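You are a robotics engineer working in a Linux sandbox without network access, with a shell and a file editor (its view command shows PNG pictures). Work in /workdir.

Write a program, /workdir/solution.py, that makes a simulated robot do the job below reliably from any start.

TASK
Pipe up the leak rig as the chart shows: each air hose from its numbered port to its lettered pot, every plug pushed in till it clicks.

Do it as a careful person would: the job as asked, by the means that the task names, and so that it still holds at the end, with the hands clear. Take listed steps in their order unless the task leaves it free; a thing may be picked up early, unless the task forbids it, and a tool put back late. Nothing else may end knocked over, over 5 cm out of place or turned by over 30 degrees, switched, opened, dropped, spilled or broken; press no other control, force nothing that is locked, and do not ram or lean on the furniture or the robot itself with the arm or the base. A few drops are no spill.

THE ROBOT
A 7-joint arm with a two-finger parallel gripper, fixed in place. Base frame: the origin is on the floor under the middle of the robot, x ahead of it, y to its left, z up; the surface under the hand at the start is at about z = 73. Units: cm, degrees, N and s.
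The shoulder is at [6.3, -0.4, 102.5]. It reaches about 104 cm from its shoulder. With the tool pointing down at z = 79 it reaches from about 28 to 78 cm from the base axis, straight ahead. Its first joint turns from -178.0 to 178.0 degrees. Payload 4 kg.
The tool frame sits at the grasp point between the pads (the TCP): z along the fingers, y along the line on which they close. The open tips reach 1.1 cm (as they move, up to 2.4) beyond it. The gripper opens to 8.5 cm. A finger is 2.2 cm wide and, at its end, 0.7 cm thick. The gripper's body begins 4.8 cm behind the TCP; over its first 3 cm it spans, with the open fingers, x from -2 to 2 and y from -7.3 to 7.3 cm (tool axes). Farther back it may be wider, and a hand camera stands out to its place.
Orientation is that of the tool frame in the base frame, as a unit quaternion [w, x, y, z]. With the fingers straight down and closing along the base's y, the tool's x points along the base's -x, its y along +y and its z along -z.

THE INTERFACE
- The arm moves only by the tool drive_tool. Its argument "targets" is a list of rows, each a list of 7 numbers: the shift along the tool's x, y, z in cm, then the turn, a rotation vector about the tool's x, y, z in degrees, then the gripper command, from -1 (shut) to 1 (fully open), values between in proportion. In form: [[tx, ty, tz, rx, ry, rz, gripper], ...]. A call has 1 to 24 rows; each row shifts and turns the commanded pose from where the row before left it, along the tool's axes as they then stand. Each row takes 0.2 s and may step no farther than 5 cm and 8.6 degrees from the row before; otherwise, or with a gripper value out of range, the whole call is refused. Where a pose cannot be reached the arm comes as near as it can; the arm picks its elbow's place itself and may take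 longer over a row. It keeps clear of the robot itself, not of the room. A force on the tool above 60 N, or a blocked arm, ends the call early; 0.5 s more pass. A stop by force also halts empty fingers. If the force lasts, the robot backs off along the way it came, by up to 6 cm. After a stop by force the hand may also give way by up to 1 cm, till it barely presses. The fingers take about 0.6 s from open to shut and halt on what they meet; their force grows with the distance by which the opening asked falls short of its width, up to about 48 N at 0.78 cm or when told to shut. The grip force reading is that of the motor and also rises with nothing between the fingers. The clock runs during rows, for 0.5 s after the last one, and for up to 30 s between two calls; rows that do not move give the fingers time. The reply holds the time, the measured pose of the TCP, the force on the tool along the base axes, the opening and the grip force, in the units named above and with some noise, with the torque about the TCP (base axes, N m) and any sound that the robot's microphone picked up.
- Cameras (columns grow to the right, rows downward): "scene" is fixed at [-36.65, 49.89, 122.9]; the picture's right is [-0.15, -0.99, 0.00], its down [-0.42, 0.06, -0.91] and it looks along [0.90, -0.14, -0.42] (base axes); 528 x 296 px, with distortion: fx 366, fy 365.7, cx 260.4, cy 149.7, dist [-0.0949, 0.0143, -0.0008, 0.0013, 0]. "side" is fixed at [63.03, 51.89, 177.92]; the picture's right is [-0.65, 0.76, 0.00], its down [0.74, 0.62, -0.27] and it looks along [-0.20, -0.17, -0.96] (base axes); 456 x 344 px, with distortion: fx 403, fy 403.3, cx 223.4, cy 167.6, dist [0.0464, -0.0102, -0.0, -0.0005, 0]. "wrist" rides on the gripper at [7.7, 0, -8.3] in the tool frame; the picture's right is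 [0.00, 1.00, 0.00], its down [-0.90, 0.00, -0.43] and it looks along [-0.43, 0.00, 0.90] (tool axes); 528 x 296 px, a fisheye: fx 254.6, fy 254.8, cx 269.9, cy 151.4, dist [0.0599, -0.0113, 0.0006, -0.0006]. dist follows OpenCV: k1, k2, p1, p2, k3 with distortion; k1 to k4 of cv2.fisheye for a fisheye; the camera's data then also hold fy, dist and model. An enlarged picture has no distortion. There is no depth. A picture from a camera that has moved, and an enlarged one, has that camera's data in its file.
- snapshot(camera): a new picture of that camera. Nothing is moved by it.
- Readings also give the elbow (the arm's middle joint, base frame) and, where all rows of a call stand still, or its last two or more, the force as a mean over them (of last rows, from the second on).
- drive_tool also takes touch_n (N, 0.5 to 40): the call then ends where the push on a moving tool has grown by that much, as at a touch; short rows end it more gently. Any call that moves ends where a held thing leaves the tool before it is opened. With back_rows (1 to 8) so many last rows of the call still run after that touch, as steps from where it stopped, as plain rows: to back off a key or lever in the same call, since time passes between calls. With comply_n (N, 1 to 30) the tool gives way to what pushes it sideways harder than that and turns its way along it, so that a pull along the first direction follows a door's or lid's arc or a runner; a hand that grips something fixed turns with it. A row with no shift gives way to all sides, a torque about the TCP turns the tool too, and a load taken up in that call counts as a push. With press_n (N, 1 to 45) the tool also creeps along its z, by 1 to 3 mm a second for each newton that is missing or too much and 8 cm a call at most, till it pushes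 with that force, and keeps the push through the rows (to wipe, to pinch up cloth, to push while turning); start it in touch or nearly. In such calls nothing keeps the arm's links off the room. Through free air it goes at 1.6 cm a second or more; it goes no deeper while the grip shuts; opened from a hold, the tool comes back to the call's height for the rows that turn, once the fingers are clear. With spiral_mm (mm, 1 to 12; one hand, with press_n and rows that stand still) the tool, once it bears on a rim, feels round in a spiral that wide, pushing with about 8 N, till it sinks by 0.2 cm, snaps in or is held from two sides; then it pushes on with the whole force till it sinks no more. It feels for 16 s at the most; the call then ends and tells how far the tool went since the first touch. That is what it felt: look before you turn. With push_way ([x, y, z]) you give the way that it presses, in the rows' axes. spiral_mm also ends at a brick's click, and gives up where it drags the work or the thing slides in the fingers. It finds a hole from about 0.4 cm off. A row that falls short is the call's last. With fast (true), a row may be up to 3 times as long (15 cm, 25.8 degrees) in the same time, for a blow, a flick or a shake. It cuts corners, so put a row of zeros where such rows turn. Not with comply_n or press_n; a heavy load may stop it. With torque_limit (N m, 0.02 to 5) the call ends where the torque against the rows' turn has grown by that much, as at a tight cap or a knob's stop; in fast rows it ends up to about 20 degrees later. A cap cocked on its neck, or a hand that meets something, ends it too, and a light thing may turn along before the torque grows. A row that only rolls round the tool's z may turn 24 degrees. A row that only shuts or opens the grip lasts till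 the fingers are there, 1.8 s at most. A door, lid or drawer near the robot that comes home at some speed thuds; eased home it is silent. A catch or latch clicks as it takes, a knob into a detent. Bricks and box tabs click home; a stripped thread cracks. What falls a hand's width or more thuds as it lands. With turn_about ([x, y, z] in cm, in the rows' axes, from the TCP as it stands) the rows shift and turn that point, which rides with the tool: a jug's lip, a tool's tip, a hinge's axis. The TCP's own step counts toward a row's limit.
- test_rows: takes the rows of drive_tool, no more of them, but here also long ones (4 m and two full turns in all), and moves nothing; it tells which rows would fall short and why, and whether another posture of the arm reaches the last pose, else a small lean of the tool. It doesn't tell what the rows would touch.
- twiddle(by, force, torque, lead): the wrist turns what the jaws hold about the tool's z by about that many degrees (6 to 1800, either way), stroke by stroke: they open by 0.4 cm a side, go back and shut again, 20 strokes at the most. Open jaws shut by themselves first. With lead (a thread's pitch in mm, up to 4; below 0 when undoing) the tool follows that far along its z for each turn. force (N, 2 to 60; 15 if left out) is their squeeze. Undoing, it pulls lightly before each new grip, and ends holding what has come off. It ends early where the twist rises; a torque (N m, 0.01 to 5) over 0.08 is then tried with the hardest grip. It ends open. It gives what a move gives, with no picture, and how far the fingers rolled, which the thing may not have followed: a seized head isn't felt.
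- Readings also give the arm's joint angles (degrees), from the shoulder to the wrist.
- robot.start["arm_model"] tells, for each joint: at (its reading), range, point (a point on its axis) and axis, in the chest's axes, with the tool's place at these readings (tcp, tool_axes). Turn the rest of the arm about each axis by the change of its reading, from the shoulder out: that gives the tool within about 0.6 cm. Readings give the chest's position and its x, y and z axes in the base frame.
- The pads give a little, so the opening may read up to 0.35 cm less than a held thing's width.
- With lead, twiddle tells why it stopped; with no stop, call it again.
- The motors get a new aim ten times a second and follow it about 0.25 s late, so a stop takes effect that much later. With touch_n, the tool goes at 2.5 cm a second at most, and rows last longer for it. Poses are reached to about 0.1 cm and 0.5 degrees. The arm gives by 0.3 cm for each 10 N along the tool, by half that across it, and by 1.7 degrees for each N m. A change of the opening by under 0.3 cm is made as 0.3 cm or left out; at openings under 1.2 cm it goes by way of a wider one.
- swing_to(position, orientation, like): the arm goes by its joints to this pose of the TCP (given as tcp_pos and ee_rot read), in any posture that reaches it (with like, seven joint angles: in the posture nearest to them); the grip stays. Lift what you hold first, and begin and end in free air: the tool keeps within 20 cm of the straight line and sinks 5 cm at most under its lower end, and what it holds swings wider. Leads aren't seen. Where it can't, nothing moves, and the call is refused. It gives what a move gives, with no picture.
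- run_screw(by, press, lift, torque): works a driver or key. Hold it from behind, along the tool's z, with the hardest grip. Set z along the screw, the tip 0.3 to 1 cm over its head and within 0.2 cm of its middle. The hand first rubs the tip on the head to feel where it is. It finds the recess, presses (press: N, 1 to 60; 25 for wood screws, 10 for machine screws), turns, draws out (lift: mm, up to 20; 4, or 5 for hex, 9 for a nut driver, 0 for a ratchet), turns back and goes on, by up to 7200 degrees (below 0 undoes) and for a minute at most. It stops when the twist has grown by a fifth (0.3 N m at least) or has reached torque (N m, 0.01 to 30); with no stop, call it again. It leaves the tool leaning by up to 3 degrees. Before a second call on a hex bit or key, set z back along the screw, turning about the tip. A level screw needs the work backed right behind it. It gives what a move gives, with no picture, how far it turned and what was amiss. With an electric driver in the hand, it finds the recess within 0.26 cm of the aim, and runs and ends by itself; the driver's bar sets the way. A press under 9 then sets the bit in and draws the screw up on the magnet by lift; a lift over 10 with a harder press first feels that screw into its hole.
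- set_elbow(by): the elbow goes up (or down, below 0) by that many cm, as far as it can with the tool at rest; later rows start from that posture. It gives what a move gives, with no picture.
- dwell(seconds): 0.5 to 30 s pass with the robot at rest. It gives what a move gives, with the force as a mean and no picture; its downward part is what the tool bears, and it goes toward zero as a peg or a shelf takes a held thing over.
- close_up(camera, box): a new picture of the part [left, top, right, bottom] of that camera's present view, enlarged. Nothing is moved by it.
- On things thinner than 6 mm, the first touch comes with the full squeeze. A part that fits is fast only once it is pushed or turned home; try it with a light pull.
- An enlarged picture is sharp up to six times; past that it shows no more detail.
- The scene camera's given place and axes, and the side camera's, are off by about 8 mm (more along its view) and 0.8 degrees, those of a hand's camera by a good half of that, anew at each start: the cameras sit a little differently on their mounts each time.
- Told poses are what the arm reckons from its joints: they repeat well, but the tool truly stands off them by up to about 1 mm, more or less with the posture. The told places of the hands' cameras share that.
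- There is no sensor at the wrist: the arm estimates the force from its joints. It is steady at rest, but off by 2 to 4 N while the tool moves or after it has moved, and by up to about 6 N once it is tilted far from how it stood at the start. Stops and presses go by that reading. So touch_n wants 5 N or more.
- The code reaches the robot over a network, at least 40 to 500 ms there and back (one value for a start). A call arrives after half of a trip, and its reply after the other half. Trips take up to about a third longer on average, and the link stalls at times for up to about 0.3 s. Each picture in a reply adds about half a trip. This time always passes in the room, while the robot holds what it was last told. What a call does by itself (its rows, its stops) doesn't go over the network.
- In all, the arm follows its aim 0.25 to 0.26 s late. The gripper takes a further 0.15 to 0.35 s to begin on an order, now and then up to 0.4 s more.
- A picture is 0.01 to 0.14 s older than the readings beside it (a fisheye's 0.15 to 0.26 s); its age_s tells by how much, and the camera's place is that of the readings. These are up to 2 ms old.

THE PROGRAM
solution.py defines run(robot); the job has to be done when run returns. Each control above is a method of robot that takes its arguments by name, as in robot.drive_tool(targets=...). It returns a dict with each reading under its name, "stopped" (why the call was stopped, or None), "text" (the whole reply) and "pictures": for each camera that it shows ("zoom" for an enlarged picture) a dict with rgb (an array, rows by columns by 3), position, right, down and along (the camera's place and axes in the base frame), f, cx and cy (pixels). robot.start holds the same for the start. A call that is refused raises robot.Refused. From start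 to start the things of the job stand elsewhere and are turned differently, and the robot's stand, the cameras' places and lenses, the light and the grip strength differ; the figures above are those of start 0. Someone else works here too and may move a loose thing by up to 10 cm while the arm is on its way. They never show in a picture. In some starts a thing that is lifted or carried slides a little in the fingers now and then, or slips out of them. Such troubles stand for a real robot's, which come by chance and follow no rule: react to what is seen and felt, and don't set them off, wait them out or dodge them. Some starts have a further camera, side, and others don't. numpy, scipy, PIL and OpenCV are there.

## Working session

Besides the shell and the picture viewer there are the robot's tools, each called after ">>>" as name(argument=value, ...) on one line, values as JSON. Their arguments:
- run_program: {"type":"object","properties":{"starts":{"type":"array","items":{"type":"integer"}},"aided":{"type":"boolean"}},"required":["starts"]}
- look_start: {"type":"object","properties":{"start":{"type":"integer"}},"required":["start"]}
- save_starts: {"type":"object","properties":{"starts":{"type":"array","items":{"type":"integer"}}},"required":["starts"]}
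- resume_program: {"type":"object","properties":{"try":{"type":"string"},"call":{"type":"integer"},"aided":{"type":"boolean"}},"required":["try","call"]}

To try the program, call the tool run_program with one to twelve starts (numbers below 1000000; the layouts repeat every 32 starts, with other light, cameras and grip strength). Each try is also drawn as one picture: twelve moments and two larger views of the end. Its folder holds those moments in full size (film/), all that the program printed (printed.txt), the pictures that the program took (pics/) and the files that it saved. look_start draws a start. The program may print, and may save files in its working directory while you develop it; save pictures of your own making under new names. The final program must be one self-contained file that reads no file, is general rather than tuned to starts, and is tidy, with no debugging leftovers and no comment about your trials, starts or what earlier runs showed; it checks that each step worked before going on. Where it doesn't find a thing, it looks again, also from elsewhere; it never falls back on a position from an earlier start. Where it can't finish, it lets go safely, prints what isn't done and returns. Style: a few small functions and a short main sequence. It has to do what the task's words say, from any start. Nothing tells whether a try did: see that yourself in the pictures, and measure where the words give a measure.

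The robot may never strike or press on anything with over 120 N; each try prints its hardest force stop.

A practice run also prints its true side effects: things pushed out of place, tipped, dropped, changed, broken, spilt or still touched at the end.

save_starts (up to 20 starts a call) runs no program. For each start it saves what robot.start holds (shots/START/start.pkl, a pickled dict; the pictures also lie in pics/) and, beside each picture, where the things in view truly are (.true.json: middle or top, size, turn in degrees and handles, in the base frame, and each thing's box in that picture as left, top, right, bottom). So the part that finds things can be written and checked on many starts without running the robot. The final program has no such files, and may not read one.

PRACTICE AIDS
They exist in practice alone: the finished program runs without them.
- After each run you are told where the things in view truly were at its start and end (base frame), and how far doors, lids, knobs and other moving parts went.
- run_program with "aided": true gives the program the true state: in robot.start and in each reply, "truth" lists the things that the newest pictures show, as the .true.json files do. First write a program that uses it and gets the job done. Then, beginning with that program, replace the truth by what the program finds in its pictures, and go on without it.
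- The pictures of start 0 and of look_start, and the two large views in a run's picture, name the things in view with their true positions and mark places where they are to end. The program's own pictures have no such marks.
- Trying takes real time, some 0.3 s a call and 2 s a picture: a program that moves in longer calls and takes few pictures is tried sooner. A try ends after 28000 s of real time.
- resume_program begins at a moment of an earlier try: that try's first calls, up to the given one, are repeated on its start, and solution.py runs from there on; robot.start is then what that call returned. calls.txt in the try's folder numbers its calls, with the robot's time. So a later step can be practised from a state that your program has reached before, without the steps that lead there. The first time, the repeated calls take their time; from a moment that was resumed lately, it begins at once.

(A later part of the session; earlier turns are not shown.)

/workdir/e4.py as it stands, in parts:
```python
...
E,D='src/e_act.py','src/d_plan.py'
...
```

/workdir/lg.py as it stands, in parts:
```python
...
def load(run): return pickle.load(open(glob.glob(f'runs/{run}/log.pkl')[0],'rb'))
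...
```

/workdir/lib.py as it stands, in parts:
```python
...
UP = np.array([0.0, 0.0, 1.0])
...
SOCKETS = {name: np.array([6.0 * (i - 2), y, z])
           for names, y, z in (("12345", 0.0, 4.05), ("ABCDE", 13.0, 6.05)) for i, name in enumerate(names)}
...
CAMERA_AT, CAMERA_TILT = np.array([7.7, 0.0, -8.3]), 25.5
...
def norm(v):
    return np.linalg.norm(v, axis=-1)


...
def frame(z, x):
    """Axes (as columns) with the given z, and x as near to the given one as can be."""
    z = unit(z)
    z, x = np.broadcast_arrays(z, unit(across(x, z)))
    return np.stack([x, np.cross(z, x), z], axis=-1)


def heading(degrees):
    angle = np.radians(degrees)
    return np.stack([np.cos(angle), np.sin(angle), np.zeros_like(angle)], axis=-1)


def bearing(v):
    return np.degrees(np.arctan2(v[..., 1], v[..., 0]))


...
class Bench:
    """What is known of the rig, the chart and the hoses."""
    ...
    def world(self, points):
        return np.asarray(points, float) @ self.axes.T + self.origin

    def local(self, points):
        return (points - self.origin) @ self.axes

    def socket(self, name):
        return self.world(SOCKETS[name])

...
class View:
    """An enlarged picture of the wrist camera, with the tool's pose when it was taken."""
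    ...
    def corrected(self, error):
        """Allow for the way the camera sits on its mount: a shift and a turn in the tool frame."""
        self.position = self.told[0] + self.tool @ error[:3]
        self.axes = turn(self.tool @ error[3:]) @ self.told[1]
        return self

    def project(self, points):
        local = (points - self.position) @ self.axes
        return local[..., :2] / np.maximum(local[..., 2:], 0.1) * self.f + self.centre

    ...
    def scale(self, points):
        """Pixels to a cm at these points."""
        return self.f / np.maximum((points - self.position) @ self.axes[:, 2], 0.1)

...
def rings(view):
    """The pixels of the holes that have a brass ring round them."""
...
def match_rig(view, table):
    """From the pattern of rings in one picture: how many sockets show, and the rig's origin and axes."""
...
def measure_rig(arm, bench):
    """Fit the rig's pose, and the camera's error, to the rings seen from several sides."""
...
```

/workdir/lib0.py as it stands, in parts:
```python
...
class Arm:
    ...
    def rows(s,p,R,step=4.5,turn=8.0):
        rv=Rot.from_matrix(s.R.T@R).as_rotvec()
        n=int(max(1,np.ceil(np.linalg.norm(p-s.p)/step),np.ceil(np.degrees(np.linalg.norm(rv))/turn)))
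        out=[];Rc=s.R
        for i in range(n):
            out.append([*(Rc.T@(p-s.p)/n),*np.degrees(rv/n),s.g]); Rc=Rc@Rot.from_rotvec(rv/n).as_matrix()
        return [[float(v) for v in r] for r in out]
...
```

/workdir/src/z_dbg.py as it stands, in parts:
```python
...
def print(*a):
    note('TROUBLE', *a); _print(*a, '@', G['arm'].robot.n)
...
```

```bash
cd /workdir && cat > cp.py <<'E'
import sys,glob,cv2,numpy as np
run,lo,hi=sys.argv[1],int(sys.argv[2]),int(sys.argv[3]); H=int(sys.argv[4]) if len(sys.argv)>4 else 250; ims=[]
for f in sorted(glob.glob(f'runs/{run}/pics/*_zoom.png'),key=lambda f:int(f.split('/')[-1].split('_')[0])):
    n=int(f.split('/')[-1].split('_')[0])
    if lo<=n<=hi:
        im=cv2.imread(f); im=cv2.resize(im,(int(im.shape[1]*H/im.shape[0]),H),interpolation=cv2.INTER_AREA); cv2.putText(im,str(n),(2,16),0,.6,(255,0,255),2); ims.append(im)
W=1560; rows=[[]]
for im in ims:
    if sum(i.shape[1] for i in rows[-1])+im.shape[1]>W: rows.append([])
    rows[-1].append(im)
cv2.imwrite(sys.argv[5] if len(sys.argv)>5 else 'v/j.png',np.vstack([np.pad(np.hstack(r),((0,0),(0,W-sum(i.shape[1] for i in r)),(0,0))) for r in rows]))
E
cat > cl.py <<'E'
import sys,itertools
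L=[l.split() for l in open(f'runs/{sys.argv[1]}/calls.txt')]; lo,hi=int(sys.argv[2]),int(sys.argv[3]); out=[]
for k,g in itertools.groupby([l for l in L if lo<=int(l[0])<=hi and l[3]!='dwell'],key=lambda l:l[3]):
    g=list(g); out.append({'swing_to':f's{len(g)}','drive_tool':f'd{len(g)}','close_up':f'[{g[0][0]}]'}.get(k,k))
print(' '.join(out))
E
python3 cl.py 049_start5123 60 1400; echo; python3 cl.py 049_start5138 60 1300; cat runs/049_start5123/pics/003_zoom.json | head -c 600
```

```text
s2 [63] s1 [66] s2 [70] s2 [74] s1 [77] s3 [82] s2 [86] s1 [89] d1 s5 [97] d2 [101] d2 [105] s16 [123] d29 s2 [156] s2 [160] s1 [163] d1 s5 [171] d2 [175] d2 [179] s11 [192] d24 s4 [222] s2 [226] s1 [229] s2 [233] s2 [237] s1 [240] d1 s2 [245] d2 [249] d2 [253] s16 [271] d24 s3 [300] s2 [304] s1 [307] d1 s2 [312] d2 [316] d2 [320] s10 [332] d25 s4 [363] s2 [367] s1 [370] s2 [374] s2 [378] s1 [381] d1 s2 [386] d2 [390] d2 [394] s19 [415] d23 s2 [442] s2 [446] s1 [449] d1 s2 [454] d2 [458] d2 [462] s10 [474] d26 s2 [504] s2 [508] s1 [511] s2 [515] s2 [519] s1 [522] d1 s4 [529] d2 [533] d2 [537] s20 [559] d107 s22 d6 s1 [697] s2 [701] s2 [705] d1 s2 [710] d2 [714] d2 [718] s16 [736] d27 s3 [768] s2 [772] s1 [775] s2 [779] s2 [783] s1 [786] s2 [790] s2 [794] s1 [797] s3 [802] s2 [806] s1 [809] s1 [812] s1 [815] s2 [819] d4 s1 [826] s3 [831] s2 [835] s1 [838] s1 [841] s2 [845] s2 [849] s3 [854] s2 [858] s2 [862] s2 [866] s2 [870] s1 [873] s2 [877] s1 [880] s2 [884] s2 [888] s2 [892] s2 [896] s3 [901] s2 [905] s1 [908] s2 [912] s1 [915] s2 [919] s2 [923] s1 [926] d4 s1 [933] s1 [936] s2 [940] s3 [945] s3 [950] s1 [953] d4 s2 [961] s2 [965] s1 [968] s2 [972] s1 [975] s2 [979] s2 [983] s3 [988] s2 [992] s3 [997] s2 [1001] s1 [1004] s2 [1008] s2 [1012] s1 [1015] s2 [1019] s2 [1023] s1 [1026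] s2 [1030] s2 [1034] s1 [1037] s3 [1042] s2 [1046] s1 [1049] s2 [1053] s3 [1058] s1 [1061] d1 s2 d4 s5 d2 s6 d6 s2 [1091] s3 [1096] s2 [1100] s1 [1103] s1 [1106] s2 [1110] d1 s3 d9 s1 [1126] s1 [1129] s2 [1133] s3 [1138] s3 [1143] s1 [1146] s2 [1150] s1 [1153] s2 [1157] s1 [1160] s1 [1163] s2 [1167] s2 [1171] s2 [1175] s2 [1179] s2 [1183] s1 [1186] s2 [1190] s4 [1196] s1 [1199] s2 [1203] s2 [1207] s1 [1210] s2 [1214] s1 [1217] s1 [1220] s2 [1224] d1 s2 d4 s1 d2 s2 d6 s2 [1246] s2 [1250] s1 [1253] s2 [1257] s2 [1261] s1 [1264] d4 s1 [1271] s3 [1276] s2 [1280] s1 [1283] s1 [1286] s2 [1290] s1 [1293] s2 [1297] s2 [1301] s2 [1305] s3 [1310] s1 [1313] s2 [1317] s2 [1321] s2 [1325] s1 [1328] s3 [1333] s1 [1336] s2 [1340] s2 [1344] s2 [1348] s1 [1351] s2 [1355] s1 [1358] s2 [1362] s2 [1366] s1 [1369] d1 s2 d9 s2 [1385] s2 [1389] s1 [1392] s2 [1396] s3

[61] s1 [64] s3 [69] s2 [73] s1 [76] s2 [80] s2 [84] s1 [87] d1 s2 [92] d2 [96] d2 [100] s16 d6 s4 [128] s2 [132] s2 [136] d1 s2 [141] d2 [145] d2 [149] s18 [169] d48 s4 [223] s2 [227] s1 [230] d1 s3 [236] d2 [240] d2 [244] s11 [257] d111 s12 d6 s1 [389] s2 [393] s1 [396] d1 s3 [402] d2 [406] d2 [410] s10 [422] d77 s2 [503] s2 [507] s1 [510] s3 [515] s2 [519] s3 [524] s1 [527] s2 [531] s1 [534] d1 s2 [539] d2 [543] d2 [547] s16 d6 s4 [575] s1 [578] s2 [582] d1 s2 [587] d2 [591] d2 [595] s18 [615] d60 s2 [679] s1 [682] s1 [685] d4 s2 [693] s2 [697] s1 [700] d4 s1 [707] s1 [710] s1 [713] d4 s2 [721] s1 [724] s1 [727] d4 s4 [737] s2 [741] s2 [745] d4 s2 [753] s1 [756] s2 [760] d4 s2 [768] s1 [771] s1 [774] d4 s4 [784] s2 [788] s2 [792] d4 s2 [800] s2 [804] s1 [807] s2 [811] s2 [815] s1 [818] d1 s5 [826] d2 [830] d2 [834] s16 [852] d56 s4 [914] s2 [918] s1 [921] d1 s3 [927] d2 [931] d6 s2 [941] s2 [945] s1 [948] d1 s3 [954] d2 [958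] d2 [962] s10 [974] d34 s4 [1014] s2 [1018] s1 [1021] s2 [1025] s2 [1029] s1 [1032] d1 s5 [1040] d2 [1044] d2 [1048] s19 [1069] d95 s3 [1169] s2 [1173] s1 [1176] d1 s2 [1181] d2 [1185] d2 [1189] s10 [1201] d39 s4 [1246] s2 [1250] s1 [1253] s2 [1257] s2 [1261] s1 [1264] s1 [1267] s2 [1271] s1 [1274] d1 s3 [1280] d2 [1284] d2 [1288] s12
{"position": [4.08, 47.95, 122.09], "right": [-0.0009, 0.9807, 0.196], "down": [0.9998, -0.0027, 0.0182], "along": [0.0184, 0.196, -0.9805], "f": 418.0, "cx": 263.8, "cy": 263.8, "age_s": 0.191}
```

```bash
cd /workdir && python3 cp.py 049_start5123 500 820 300
```

```text
(no output)
```

View /workdir/v/j.png

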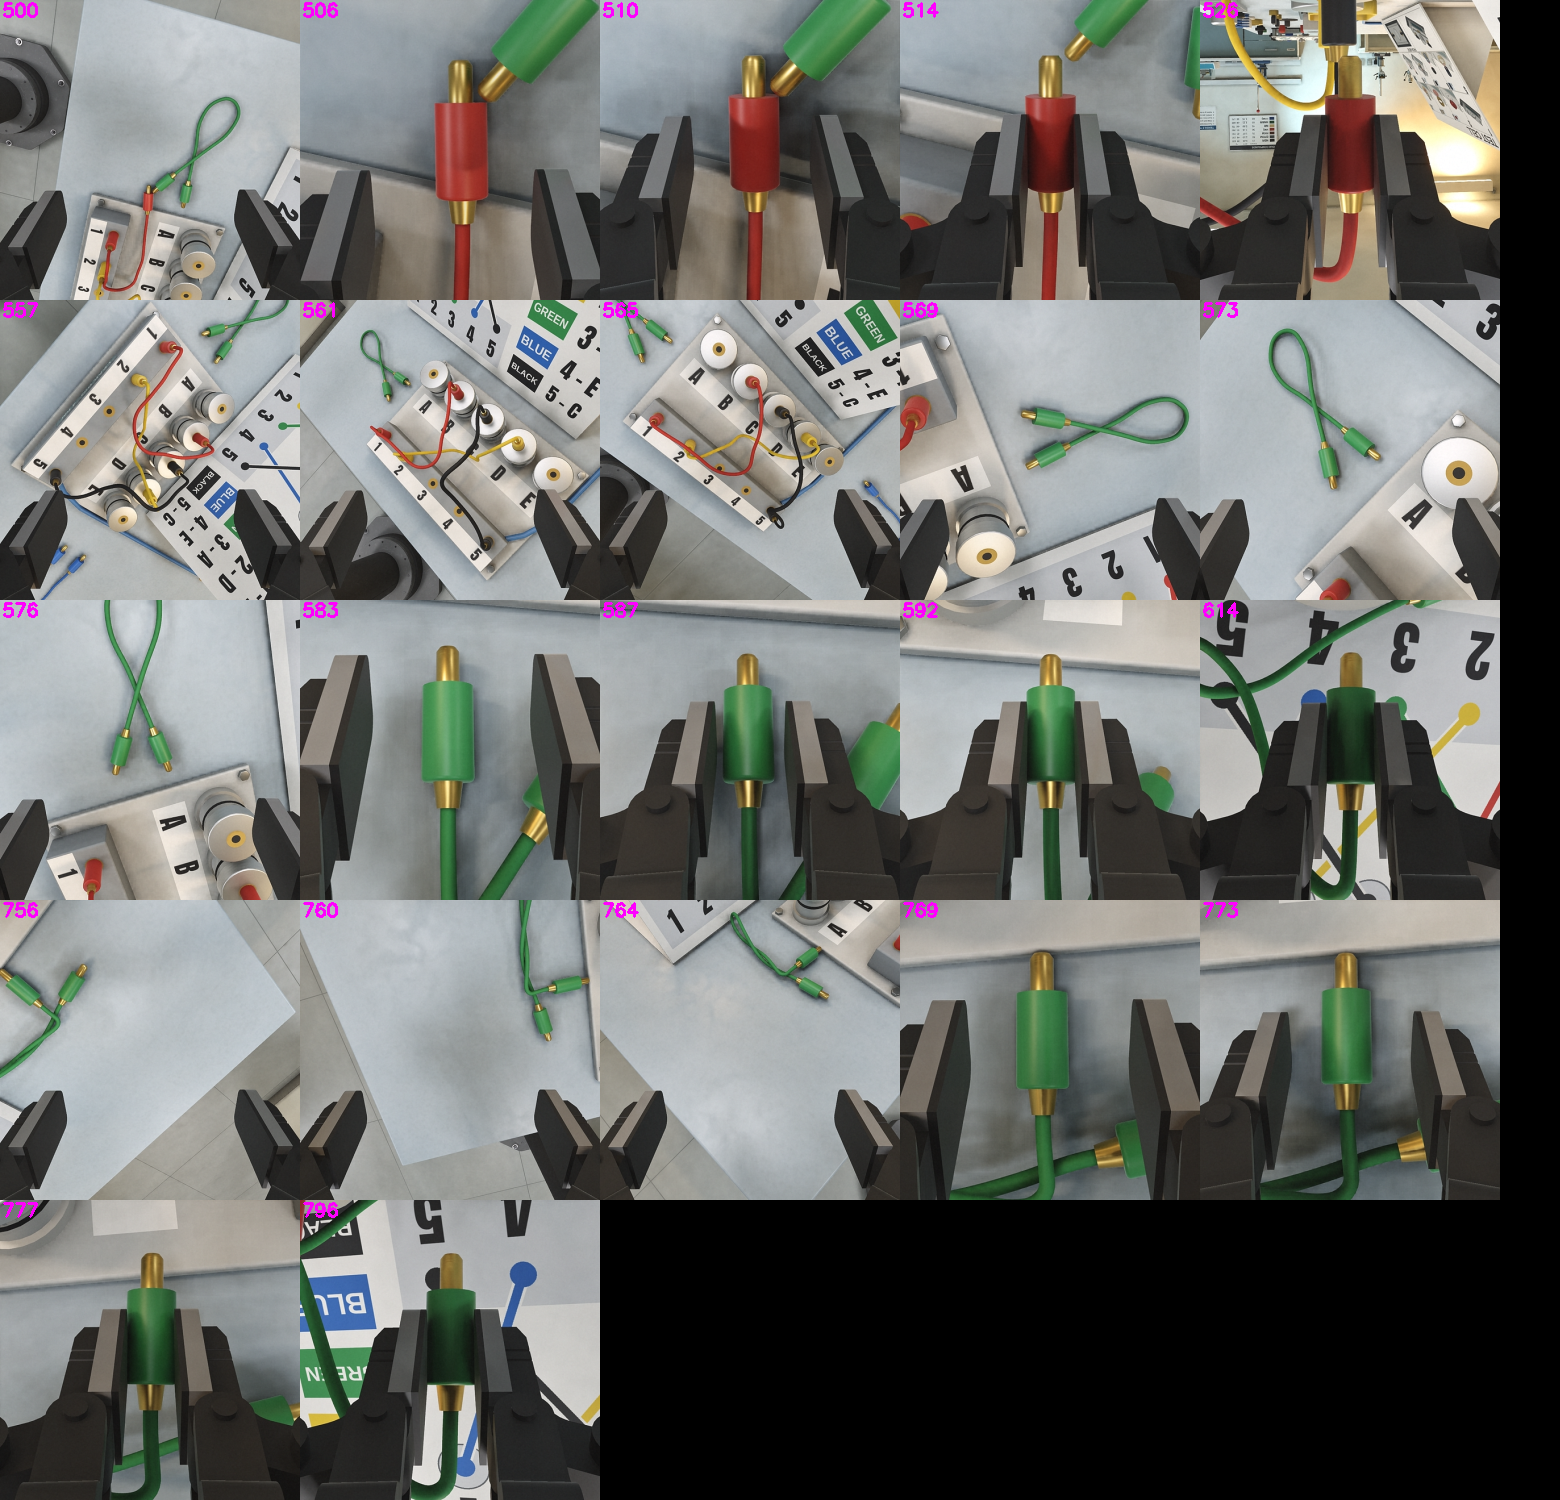

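```bash
cd /workdir && python3 cp.py 049_start5123 820 930 300
```

```text
(no output)
```

View /workdir/v/j.png

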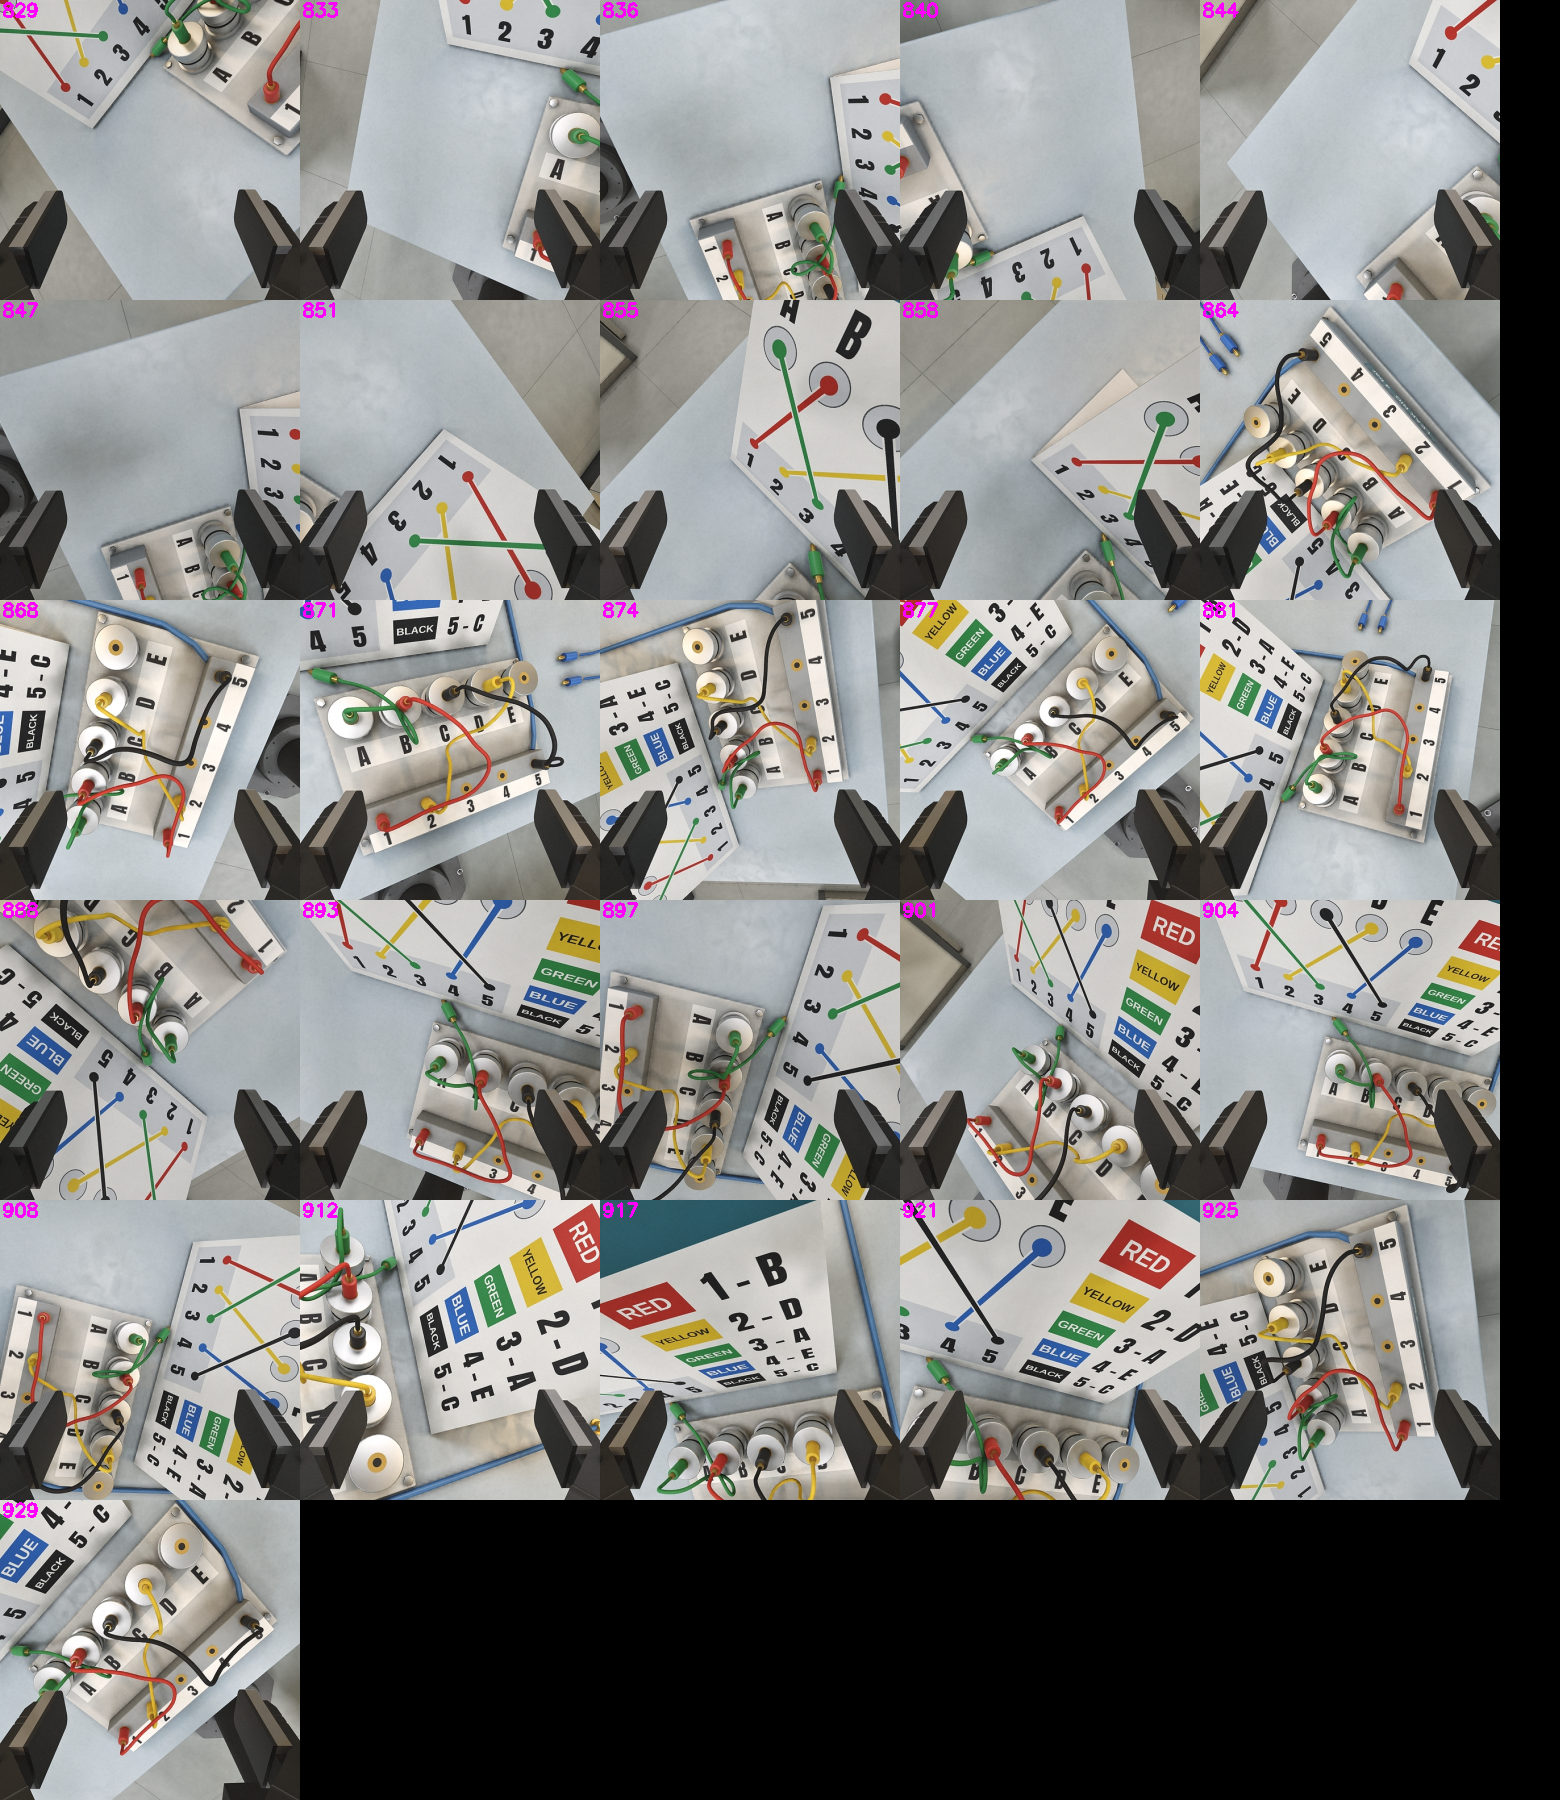

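```bash
cd /workdir && python3 cp.py 049_start5138 0 800 222
```

```text
(no output)
```

View /workdir/v/j.png

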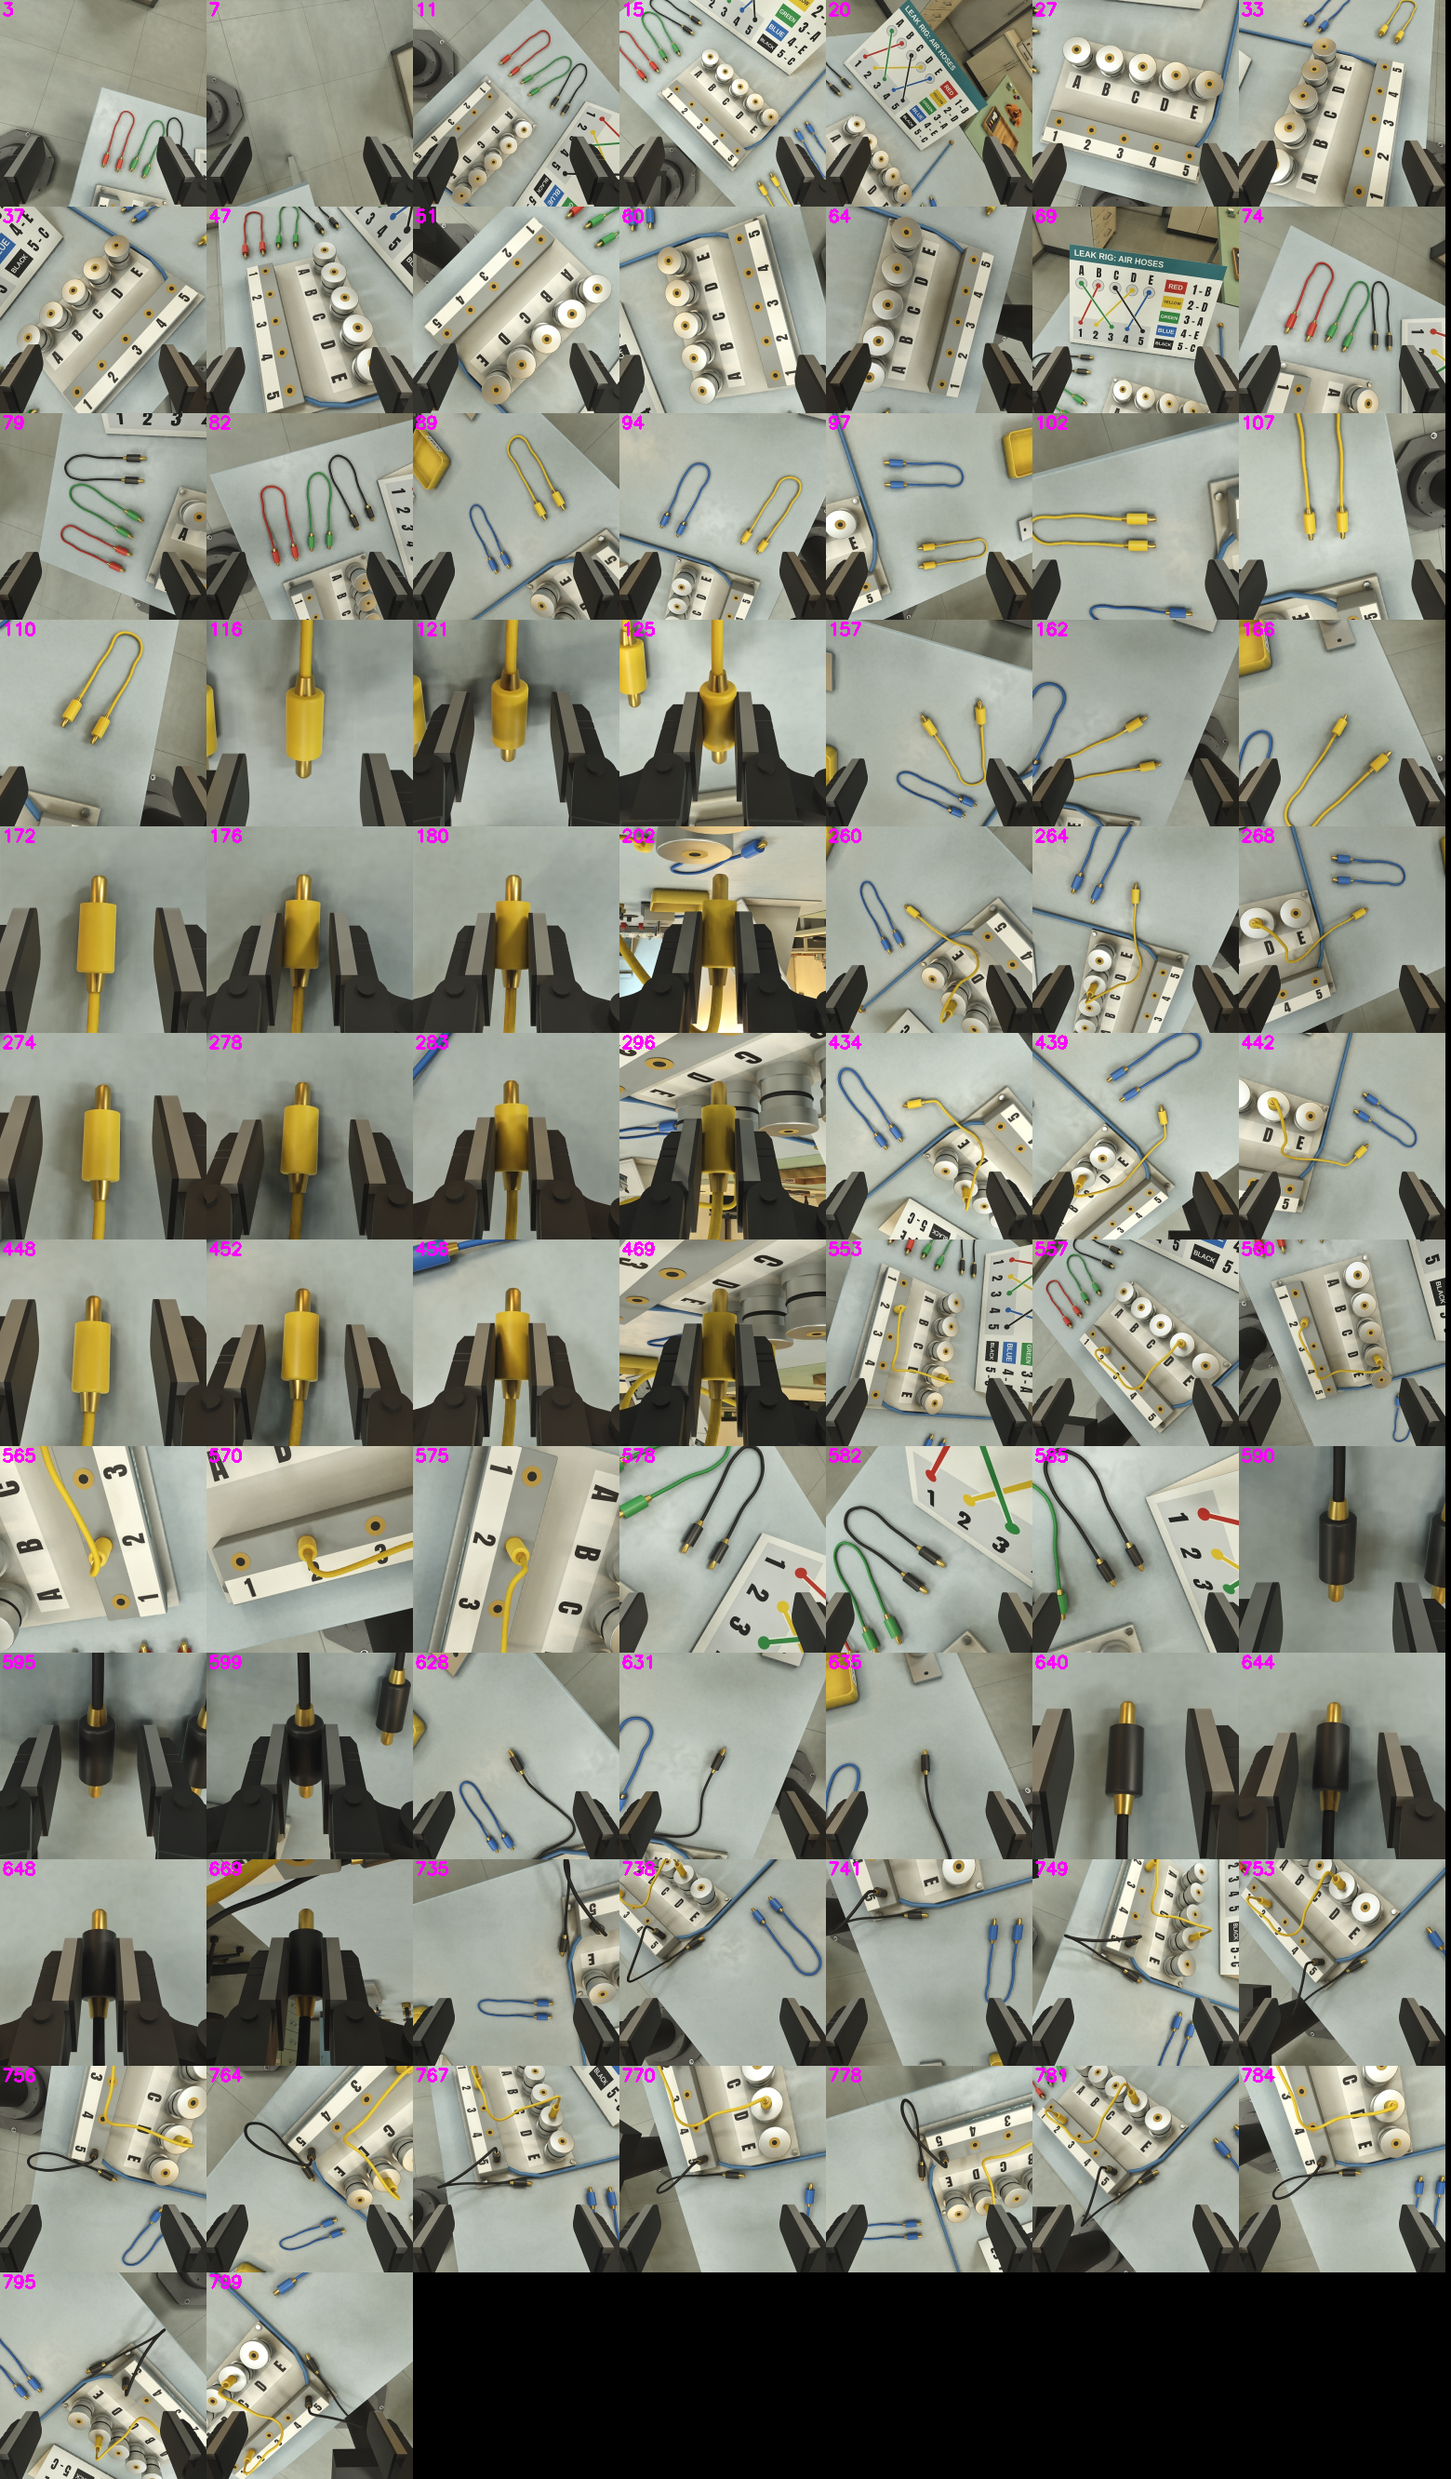

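```bash
cd /workdir && cat > recal.py <<'E'
import sys,glob,json,cv2,numpy as np
import lib
from lib import *
np.set_printoptions(precision=2,suppress=True,linewidth=170)
def views(run):
    out=[]
    for f in sorted(glob.glob(f'runs/{run}/pics/*_zoom.png'),key=lambda f:int(f.split('/')[-1].split('_')[0])):
        out.append((int(f.split('/')[-1].split('_')[0]),f))
    return out
def view(f):
    j=json.load(open(f[:-4]+'.json')); j['rgb']=cv2.imread(f)[...,::-1]
    cam=frame(np.array(j['along']),np.array(j['right'])); # x right,y down,z along
    c=np.array([[0,1,0],[-np.cos(np.radians(25.5)),0,-np.sin(np.radians(25.5))],[-np.sin(np.radians(25.5)),0,np.cos(np.radians(25.5))]]).T
    tool=cam@c.T; tcp=np.array(j['position'])-tool@CAMERA_AT
    return View(j,tcp,tool,8.5)
if __name__=='__main__':
  for run in sys.argv[1:]:
    V=[(n,view(f)) for n,f in views(run)[:22]]
    b=Bench(73.)
    for i,(n,v) in enumerate(V):
        c,o,a=match_rig(v,73.)
        if c>=9: b.origin,b.axes,b.found=o,a,True; i0=i
        if c>=10: break
    rest=[(n,v) for n,v in V[i0+1:]]
    k=[i for i,(n,v) in enumerate(rest) if abs(norm(v.position-b.world([0,6.5,5]))-34)<1.5 and v.axes[2,2]<-.9][0]
    L=rest[k:k+7]; it=iter(L)
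    class A:
        def look(s,*a): return next(it)[1]
    arm=A(); ls=lib.least_squares; F={}
    def spy(*a,**k): F['r']=ls(*a,**k); return F['r']
    lib.least_squares=spy; measure_rig(arm,b); lib.least_squares=ls
    r=F['r']; print(run,[n for n,_ in L],'origin',b.origin,'ang %.2f'%bearing(b.axes[:,0]),'err',arm.camera_error,'n',(len(r.fun)-6)//2,'med %.3f'%np.median(abs(r.fun)),'max %.2f'%abs(r.fun).max())
    print('   ',{s:b.socket(s).round(2).tolist() for s in '135ACE'})
E
python3 recal.py 049_start5138 049_start5123 049_start5142 049_start5121 049_start5140
```

```text
049_start5138 [27, 33, 37, 47, 51, 60, 64] origin [28.46 36.56 73.12] ang -42.79 err [ 0.44  0.35 -0.42  1.15  0.46 -1.52] n 68 med 0.039 max 0.18
    {'1': [19.66, 44.71, 77.17], '3': [28.46, 36.56, 77.17], '5': [37.27, 28.41, 77.17], 'A': [28.49, 54.25, 79.17], 'C': [37.29, 46.1, 79.17], 'E': [46.1, 37.95, 79.17]}
049_start5123 [32, 39, 45, 52, 56, 65, 69] origin [45.66 33.22 73.19] ang -45.49 err [ 0.27  0.15 -0.81  0.11 -0.18  1.05] n 67 med 0.030 max 0.23
    {'1': [37.25, 41.78, 77.24], '3': [45.66, 33.22, 77.24], '5': [54.07, 24.66, 77.24], 'A': [46.52, 50.89, 79.24], 'C': [54.93, 42.34, 79.24], 'E': [63.34, 33.78, 79.24]}
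049_start5142 [15, 22, 28, 35, 39, 48, 52] origin [38.89 40.42 73.04] ang -44.98 err [-0.01 -0.21  0.47 -0.26 -0.24 -0.16] n 69 med 0.009 max 0.10
    {'1': [30.4, 48.91, 77.09], '3': [38.89, 40.42, 77.09], '5': [47.38, 31.94, 77.09], 'A': [39.59, 58.1, 79.09], 'C': [48.08, 49.62, 79.09], 'E': [56.57, 41.14, 79.09]}
049_start5121 [23, 31, 35, 45, 49, 59, 63] origin [38.96 26.14 73.03] ang -44.79 err [ 0.13  0.25 -0.54 -0.09  0.4  -0.64] n 68 med 0.008 max 0.05
    {'1': [30.45, 34.59, 77.08], '3': [38.96, 26.14, 77.08], '5': [47.48, 17.68, 77.08], 'A': [39.61, 43.82, 79.08], 'C': [48.12, 35.36, 79.08], 'E': [56.64, 26.91, 79.08]}
049_start5140 [26, 33, 37, 47, 51, 60, 66] origin [42.51 36.86 73.06] ang -44.24 err [ 0.28 -0.1   0.21  0.29 -0.11 -0.53] n 67 med 0.009 max 0.04
    {'1': [33.92, 45.23, 77.11], '3': [42.51, 36.86, 77.11], '5': [51.11, 28.49, 77.11], 'A': [42.99, 54.54, 79.11], 'C': [51.58, 46.17, 79.11], 'E': [60.18, 37.8, 79.11]}
```

```bash
cd /workdir && for r in runs/049_*; do echo -n "$r: "; python3 cl.py $(basename $r) 0 9999 | tr ' ' '\n' | grep -E '^d[0-9]{2,}' | tr '\n' ' '; echo; done; grep -h "^rig" runs/048_*/dbg.txt runs/043_*/dbg.txt | cut -c1-120
```

```text
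runs/049_start5121: d23 d22 d22 d23 d22 d23 d24 d21 d25 d22 
runs/049_start5123: d29 d24 d24 d25 d23 d26 d107 d27 d45 d49 d67 
runs/049_start5125: d26 d23 d24 d25 d23 d27 d25 d25 d26 d23 
runs/049_start5129: d29 d24 d24 d30 d25 d28 d28 d27 d25 d34 
runs/049_start5134: d26 d24 d24 d68 d24 d27 d28 d33 d26 d23 
runs/049_start5138: d48 d111 d77 d60 d56 d34 d95 d39 d127 d77 d88 d31 d121 d115 d116 d131 d116 d119 
runs/049_start5140: d42 d23 d32 d45 d24 d25 d25 d23 d81 d23 
runs/049_start5142: d26 d32 d23 d28 d23 d25 d27 d24 d27 d22 
runs/049_start5145: d24 d26 d23 d24 d24 d26 d25 d23 d26 d24 
runs/049_start5147: d26 d32 d24 d26 d23 d25 d26 d23 d34 d24 
runs/049_start5149: d37 d24 d25 d25 d24 d26 d27 d24 d27 d32 
runs/049_start5150: d26 d24 d23 d26 d23 d28 d25 d26 d26 d24 
rig [ 42.65  36.73  72.99 -44.18  -0.07  -0.43   0.93   0.65   0.46  -0.62] 63 0.018268679587053718 0.08594801482124621
rig [ 42.41  29.64  73.04 -44.35  -0.07  -0.21  -0.2    0.08  -0.23  -0.88] 67 0.011900244287574193 0.04295207268562695
rig [ 39.02  26.27  73.14 -44.69  -0.33  -0.45   0.41   0.55   0.01   0.69] 67 0.013796829632781019 0.08374868885403627
rig [ 42.31  36.68  73.06 -44.43  -0.2   -0.21  -0.21   0.22   0.33   0.11] 68 0.012475526354511698 0.07660012507278373
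rig [ 31.74  40.26  73.06 -46.15   0.34  -0.1   -0.65  -0.55  -0.43   0.96] 67 0.011042101691633539 0.056354298395295266
rig [ 42.46  43.88  73.15 -44.29   0.41   0.45  -0.37   0.17  -0.58  -0.42] 69 0.0170197413127103 0.13241752429009562
rig [ 46.01  40.41  73.06 -44.99   0.37  -0.1   -0.36  -0.56  -0.37   0.47] 67 0.006227641081925702 0.025109154173325425
rig [ 31.89  33.28  73.05 -44.8    0.28   0.14  -0.01   0.14  -0.12  -0.23] 68 0.01024146757611738 0.04511933904730692
rig [ 35.35  36.66  72.96 -45.01  -0.09  -0.23   0.49   0.19  -0.25  -0.08] 69 0.010239449491950155 0.05647279657283593
rig [ 35.27  43.92  73.1  -45.29  -0.01   0.08   0.04  -0.24  -0.27   0.11] 68 0.01386656002199662 0.15174565413547078
rig [ 35.4   29.71  73.06 -45.13   0.42  -0.36   0.09  -0.04  -0.27  -0.17] 69 0.006290734528124311 0.03654745609638956
rig [ 35.31  29.64  73.08 -45.25  -0.15  -0.43  -0.17  -0.12  -0.14   0.23] 69 0.005799262477989405 0.03680936284109982
rig [ 38.92  26.22  73.01 -44.22   0.08   0.02  -0.15   0.07   0.22  -0.42] 68 0.01718696064813581 0.12508325887314428
rig [ 45.98  33.33  73.08 -44.77  -0.32  -0.18   0.24   0.26   0.4   -0.08] 69 0.007561525676095019 0.03075838554575207
rig [ 38.86  40.41  73.07 -45.65  -0.65   0.11   0.35  -0.4   -0.15   0.55] 69 0.010427487614283977 0.035311287039657364
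rig [ 42.42  43.88  73.06 -44.44  -0.37   0.38  -0.61   0.43  -0.22  -0.68] 68 0.008907477834683982 0.10316529436075296
rig [ 31.6   40.24  73.03 -45.36   0.18  -0.03  -0.88  -0.29  -0.24   0.35] 68 0.010322197709819896 0.07429111174702753
rig [ 35.3   29.79  73.08 -44.94  -0.24  -0.01   0.07  -0.01  -0.2    0.01] 68 0.00544600348919878 0.024216771057292457
rig [ 42.48  43.89  73.14 -44.39  -0.12   0.02   0.49   0.04   0.01  -0.39] 68 0.01171095556956119 0.046994305176120195
rig [ 28.31  36.55  73.08 -44.91  -0.17   0.49  -0.65   0.04  -0.1   -0.63] 66 0.011639817754588676 0.04286602856482731
rig [ 38.97  33.24  73.06 -44.41  -0.44   0.54   0.79   0.59   0.11  -0.02] 69 0.0138846392286428 0.05313741867854628
rig [ 35.43  43.91  73.05 -44.66  -0.34   0.15  -0.46   0.24   0.5   -0.32] 67 0.009018271749220043 0.035249488066569065
rig [ 38.81  40.27  73.08 -45.52   0.35  -0.01  -0.26  -0.46  -0.06  -0.18] 67 0.009873121239557494 0.04018694805797665
rig [ 46.04  40.22  73.11 -44.35  -0.11  -0.01   0.46   0.15  -0.22  -0.97] 68 0.009444654471260933 0.04856222727263757
```

```bash
cd /workdir && cat > recal2.py <<'E'
from recal import *
def sightings_of(run):
    V=[(n,view(f)) for n,f in views(run)[:22]]
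    b=Bench(73.)
    for i,(n,v) in enumerate(V):
        c,o,a=match_rig(v,73.)
        if c>=9: b.origin,b.axes,b.found=o,a,True; i0=i
        if c>=10: break
    rest=V[i0+1:]
    k=[i for i,(n,v) in enumerate(rest) if abs(norm(v.position-b.world([0,6.5,5]))-34)<1.5 and v.axes[2,2]<-.9][0]
    model=np.array(list(SOCKETS.values())); S=[]
    for n,v in rest[k:k+7]:
        for hole in rings(v):
            m=norm(v.project(b.world(model))-hole)/v.scale(b.world(model))
            if m.min()<2.2: S.append((n,v,m.argmin(),hole))
    return b,S
model=np.array(list(SOCKETS.values()))
def errors(x,S,w=0.02):
    rows=[]
    for n,v,s,h in S:
        p=frame(UP,heading(x[3]))@model[s]+x[:3]
        rows.append((v.corrected(x[4:10]).project(p)-h)/v.scale(p))
    return np.append(rows,x[4:10]*w)
if __name__=='__main__':
  for run in sys.argv[1:]:
    b,S=sightings_of(run); x0=[*b.origin,bearing(b.axes[:,0]),*np.zeros(6)]
    print(run,'x0',np.array(x0[:4]))
    for kw in (dict(loss='soft_l1',f_scale=.03),dict()):
        r=least_squares(errors,x0,args=(S,),**kw); print(kw,r.x,r.status,r.nfev,'cost',r.cost,np.median(abs(r.fun)))
    R=r.fun[:-6].reshape(-1,2)
    for n in sorted({s[0] for s in S}):
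        i=[k for k,s in enumerate(S) if s[0]==n]; v=S[i[0]][1]
        print(' ',n,'pos',b.local(v.position),'mean',R[i].mean(0),'sd',R[i].std(0),'age',json.load(open(f'runs/{run}/pics/{n:03d}_zoom.json'))['age_s'],'f',v.f)
E
python3 recal2.py 049_start5138 049_start5123 049_start5142
```

```text
049_start5138 x0 [ 28.42  36.07  73.   -44.75]
{'loss': 'soft_l1', 'f_scale': 0.03} [ 28.46  36.56  73.12 -42.79   0.44   0.35  -0.42   1.15   0.46  -1.52] 2 18 cost 0.15180551256779834 0.03897816038170186
{} [ 28.47  36.55  73.17 -42.68   0.5    0.49  -0.44   1.38   0.41  -1.51] 2 6 cost 0.3282234533546356 0.04693880878253327
  27 pos [ 0.35  3.45 39.53] mean [-0.1   0.01] sd [0.01 0.01] age 0.236 f 500.6
  33 pos [-14.23   3.2   34.21] mean [0.05 0.  ] sd [0.04 0.04] age 0.228 f 467.8
  37 pos [-1.28 -4.44 33.67] mean [ 0.11 -0.09] sd [0.03 0.04] age 0.214 f 434.4
  47 pos [14.33  4.18 34.22] mean [ 0.07 -0.03] sd [0.04 0.05] age 0.212 f 467.8
  51 pos [-0.64  6.65 33.65] mean [-0.05  0.01] sd [0.02 0.03] age 0.222 f 418.0
  60 pos [-0.02 -5.04 41.92] mean [0.01 0.03] sd [0.03 0.02] age 0.237 f 565.4
  64 pos [ 0.27 11.72 33.19] mean [-0.08  0.06] sd [0.04 0.03] age 0.212 f 418.0
049_start5123 x0 [ 45.68  33.59  73.   -44.52]
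{'loss': 'soft_l1', 'f_scale': 0.03} [ 45.66  33.22  73.19 -45.49   0.27   0.15  -0.81   0.11  -0.18   1.05] 2 20 cost 0.13406238534500312 0.029521756057901388
{} [ 45.6   33.28  73.2  -46.28   0.33   0.06  -0.82  -0.35  -0.23   1.65] 2 5 cost 0.33482155472787545 0.04016321478339141
  32 pos [ 0.01  2.78 39.79] mean [0.1  0.01] sd [0.01 0.01] age 0.198 f 500.6
  39 pos [-14.73   3.41  34.35] mean [-0.    0.01] sd [0.02 0.04] age 0.188 f 467.8
  45 pos [ 0.02 -9.5  31.5 ] mean [-0.13 -0.15] sd [0.04 0.03] age 0.183 f 434.4
  52 pos [14.61  3.55 34.36] mean [-0.01  0.06] sd [0.05 0.03] age 0.169 f 467.8
  56 pos [-0.03  6.47 34.  ] mean [0.03 0.03] sd [0.03 0.03] age 0.194 f 418.0
  65 pos [-0.18 -4.76 42.38] mean [-0.06  0.01] sd [0.02 0.02] age 0.186 f 565.4
  69 pos [-0.17 11.96 33.42] mean [0.06 0.02] sd [0.01 0.01] age 0.191 f 418.0
049_start5142 x0 [ 38.87  40.6   73.   -45.07]
{'loss': 'soft_l1', 'f_scale': 0.03} [ 38.89  40.42  73.04 -44.98  -0.01  -0.21   0.47  -0.26  -0.24  -0.16] 2 12 cost 0.015588433974542532 0.00896276619897226
{} [ 38.89  40.42  73.04 -44.95  -0.01  -0.21   0.48  -0.26  -0.24  -0.19] 2 4 cost 0.020496555671809358 0.010211158760197743
  15 pos [-0.32  3.32 38.43] mean [ 0.01 -0.01] sd [0. 0.] age 0.193 f 500.6
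  22 pos [-13.97   4.02  33.25] mean [-0.01  0.01] sd [0.01 0.01] age 0.17 f 467.8
  28 pos [-0.03 -8.38 30.57] mean [-0.01 -0.02] sd [0. 0.] age 0.177 f 434.4
  35 pos [13.75  3.64 33.31] mean [-0.03  0.02] sd [0.02 0.01] age 0.175 f 467.8
  39 pos [-0.11  6.32 32.63] mean [ 0.02 -0.  ] sd [0.01 0.01] age 0.176 f 418.0
  48 pos [ 0.16 -4.03 41.11] mean [ 0.01 -0.  ] sd [0. 0.] age 0.194 f 565.4
  52 pos [ 0.05 12.17 32.07] mean [0.01 0.01] sd [0.01 0.01] age 0.17 f 418.0
```

```bash
cd /workdir && nproc && cat > recal3.py <<'E'
from recal import *
import pickle
from multiprocessing import Pool
model=np.array(list(SOCKETS.values()))
def gather(run):
    try:
        F=views(run)[:27]
        V=[]
        for n,f in F:
            j=json.load(open(f[:-4]+'.json'))
            if j['position'][0]<-30 or j['position'][2]>170: continue
            V.append((n,view(f)))
        b=Bench(73.)
        for i,(n,v) in enumerate(V):
            c,o,a=match_rig(v,73.)
            if c>=9: b.origin,b.axes,b.found=o,a,True; i0=i
            if c>=10: break
        k=[i for i,(n,v) in enumerate(V) if i>i0 and abs(norm(v.position-b.world([0,6.5,5]))-34)<1.5 and v.axes[2,2]<-.9][0]
        S=[]
        for i,(n,v) in enumerate(V[:k+14]):
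            kind='m' if k<=i<k+7 else 'pre' if i<k else 'post'
            for hole in rings(v):
                m=norm(v.project(b.world(model))-hole)/v.scale(b.world(model))
                if m.min()<2.2: S.append((i,kind,v,m.argmin(),hole))
            v.rgb=None
        return run,(b.origin,b.axes,S)
    except Exception as e: return run,repr(e)
if __name__=='__main__':
    runs=[r.split('/')[1] for r in sorted(glob.glob('runs/03[12]_*')+glob.glob('runs/04[389]_*'))]
    with Pool(6) as p: D=dict(p.map(gather,runs))
    print(len(D),[(k,v) for k,v in D.items() if isinstance(v,str)])
    pickle.dump({k:v for k,v in D.items() if not isinstance(v,str)},open('cal.pkl','wb'))
E
time python3 recal3.py
```

```text
2
60 []
real	0m41.325s
user	1m18.647s
sys	0m2.280s
```

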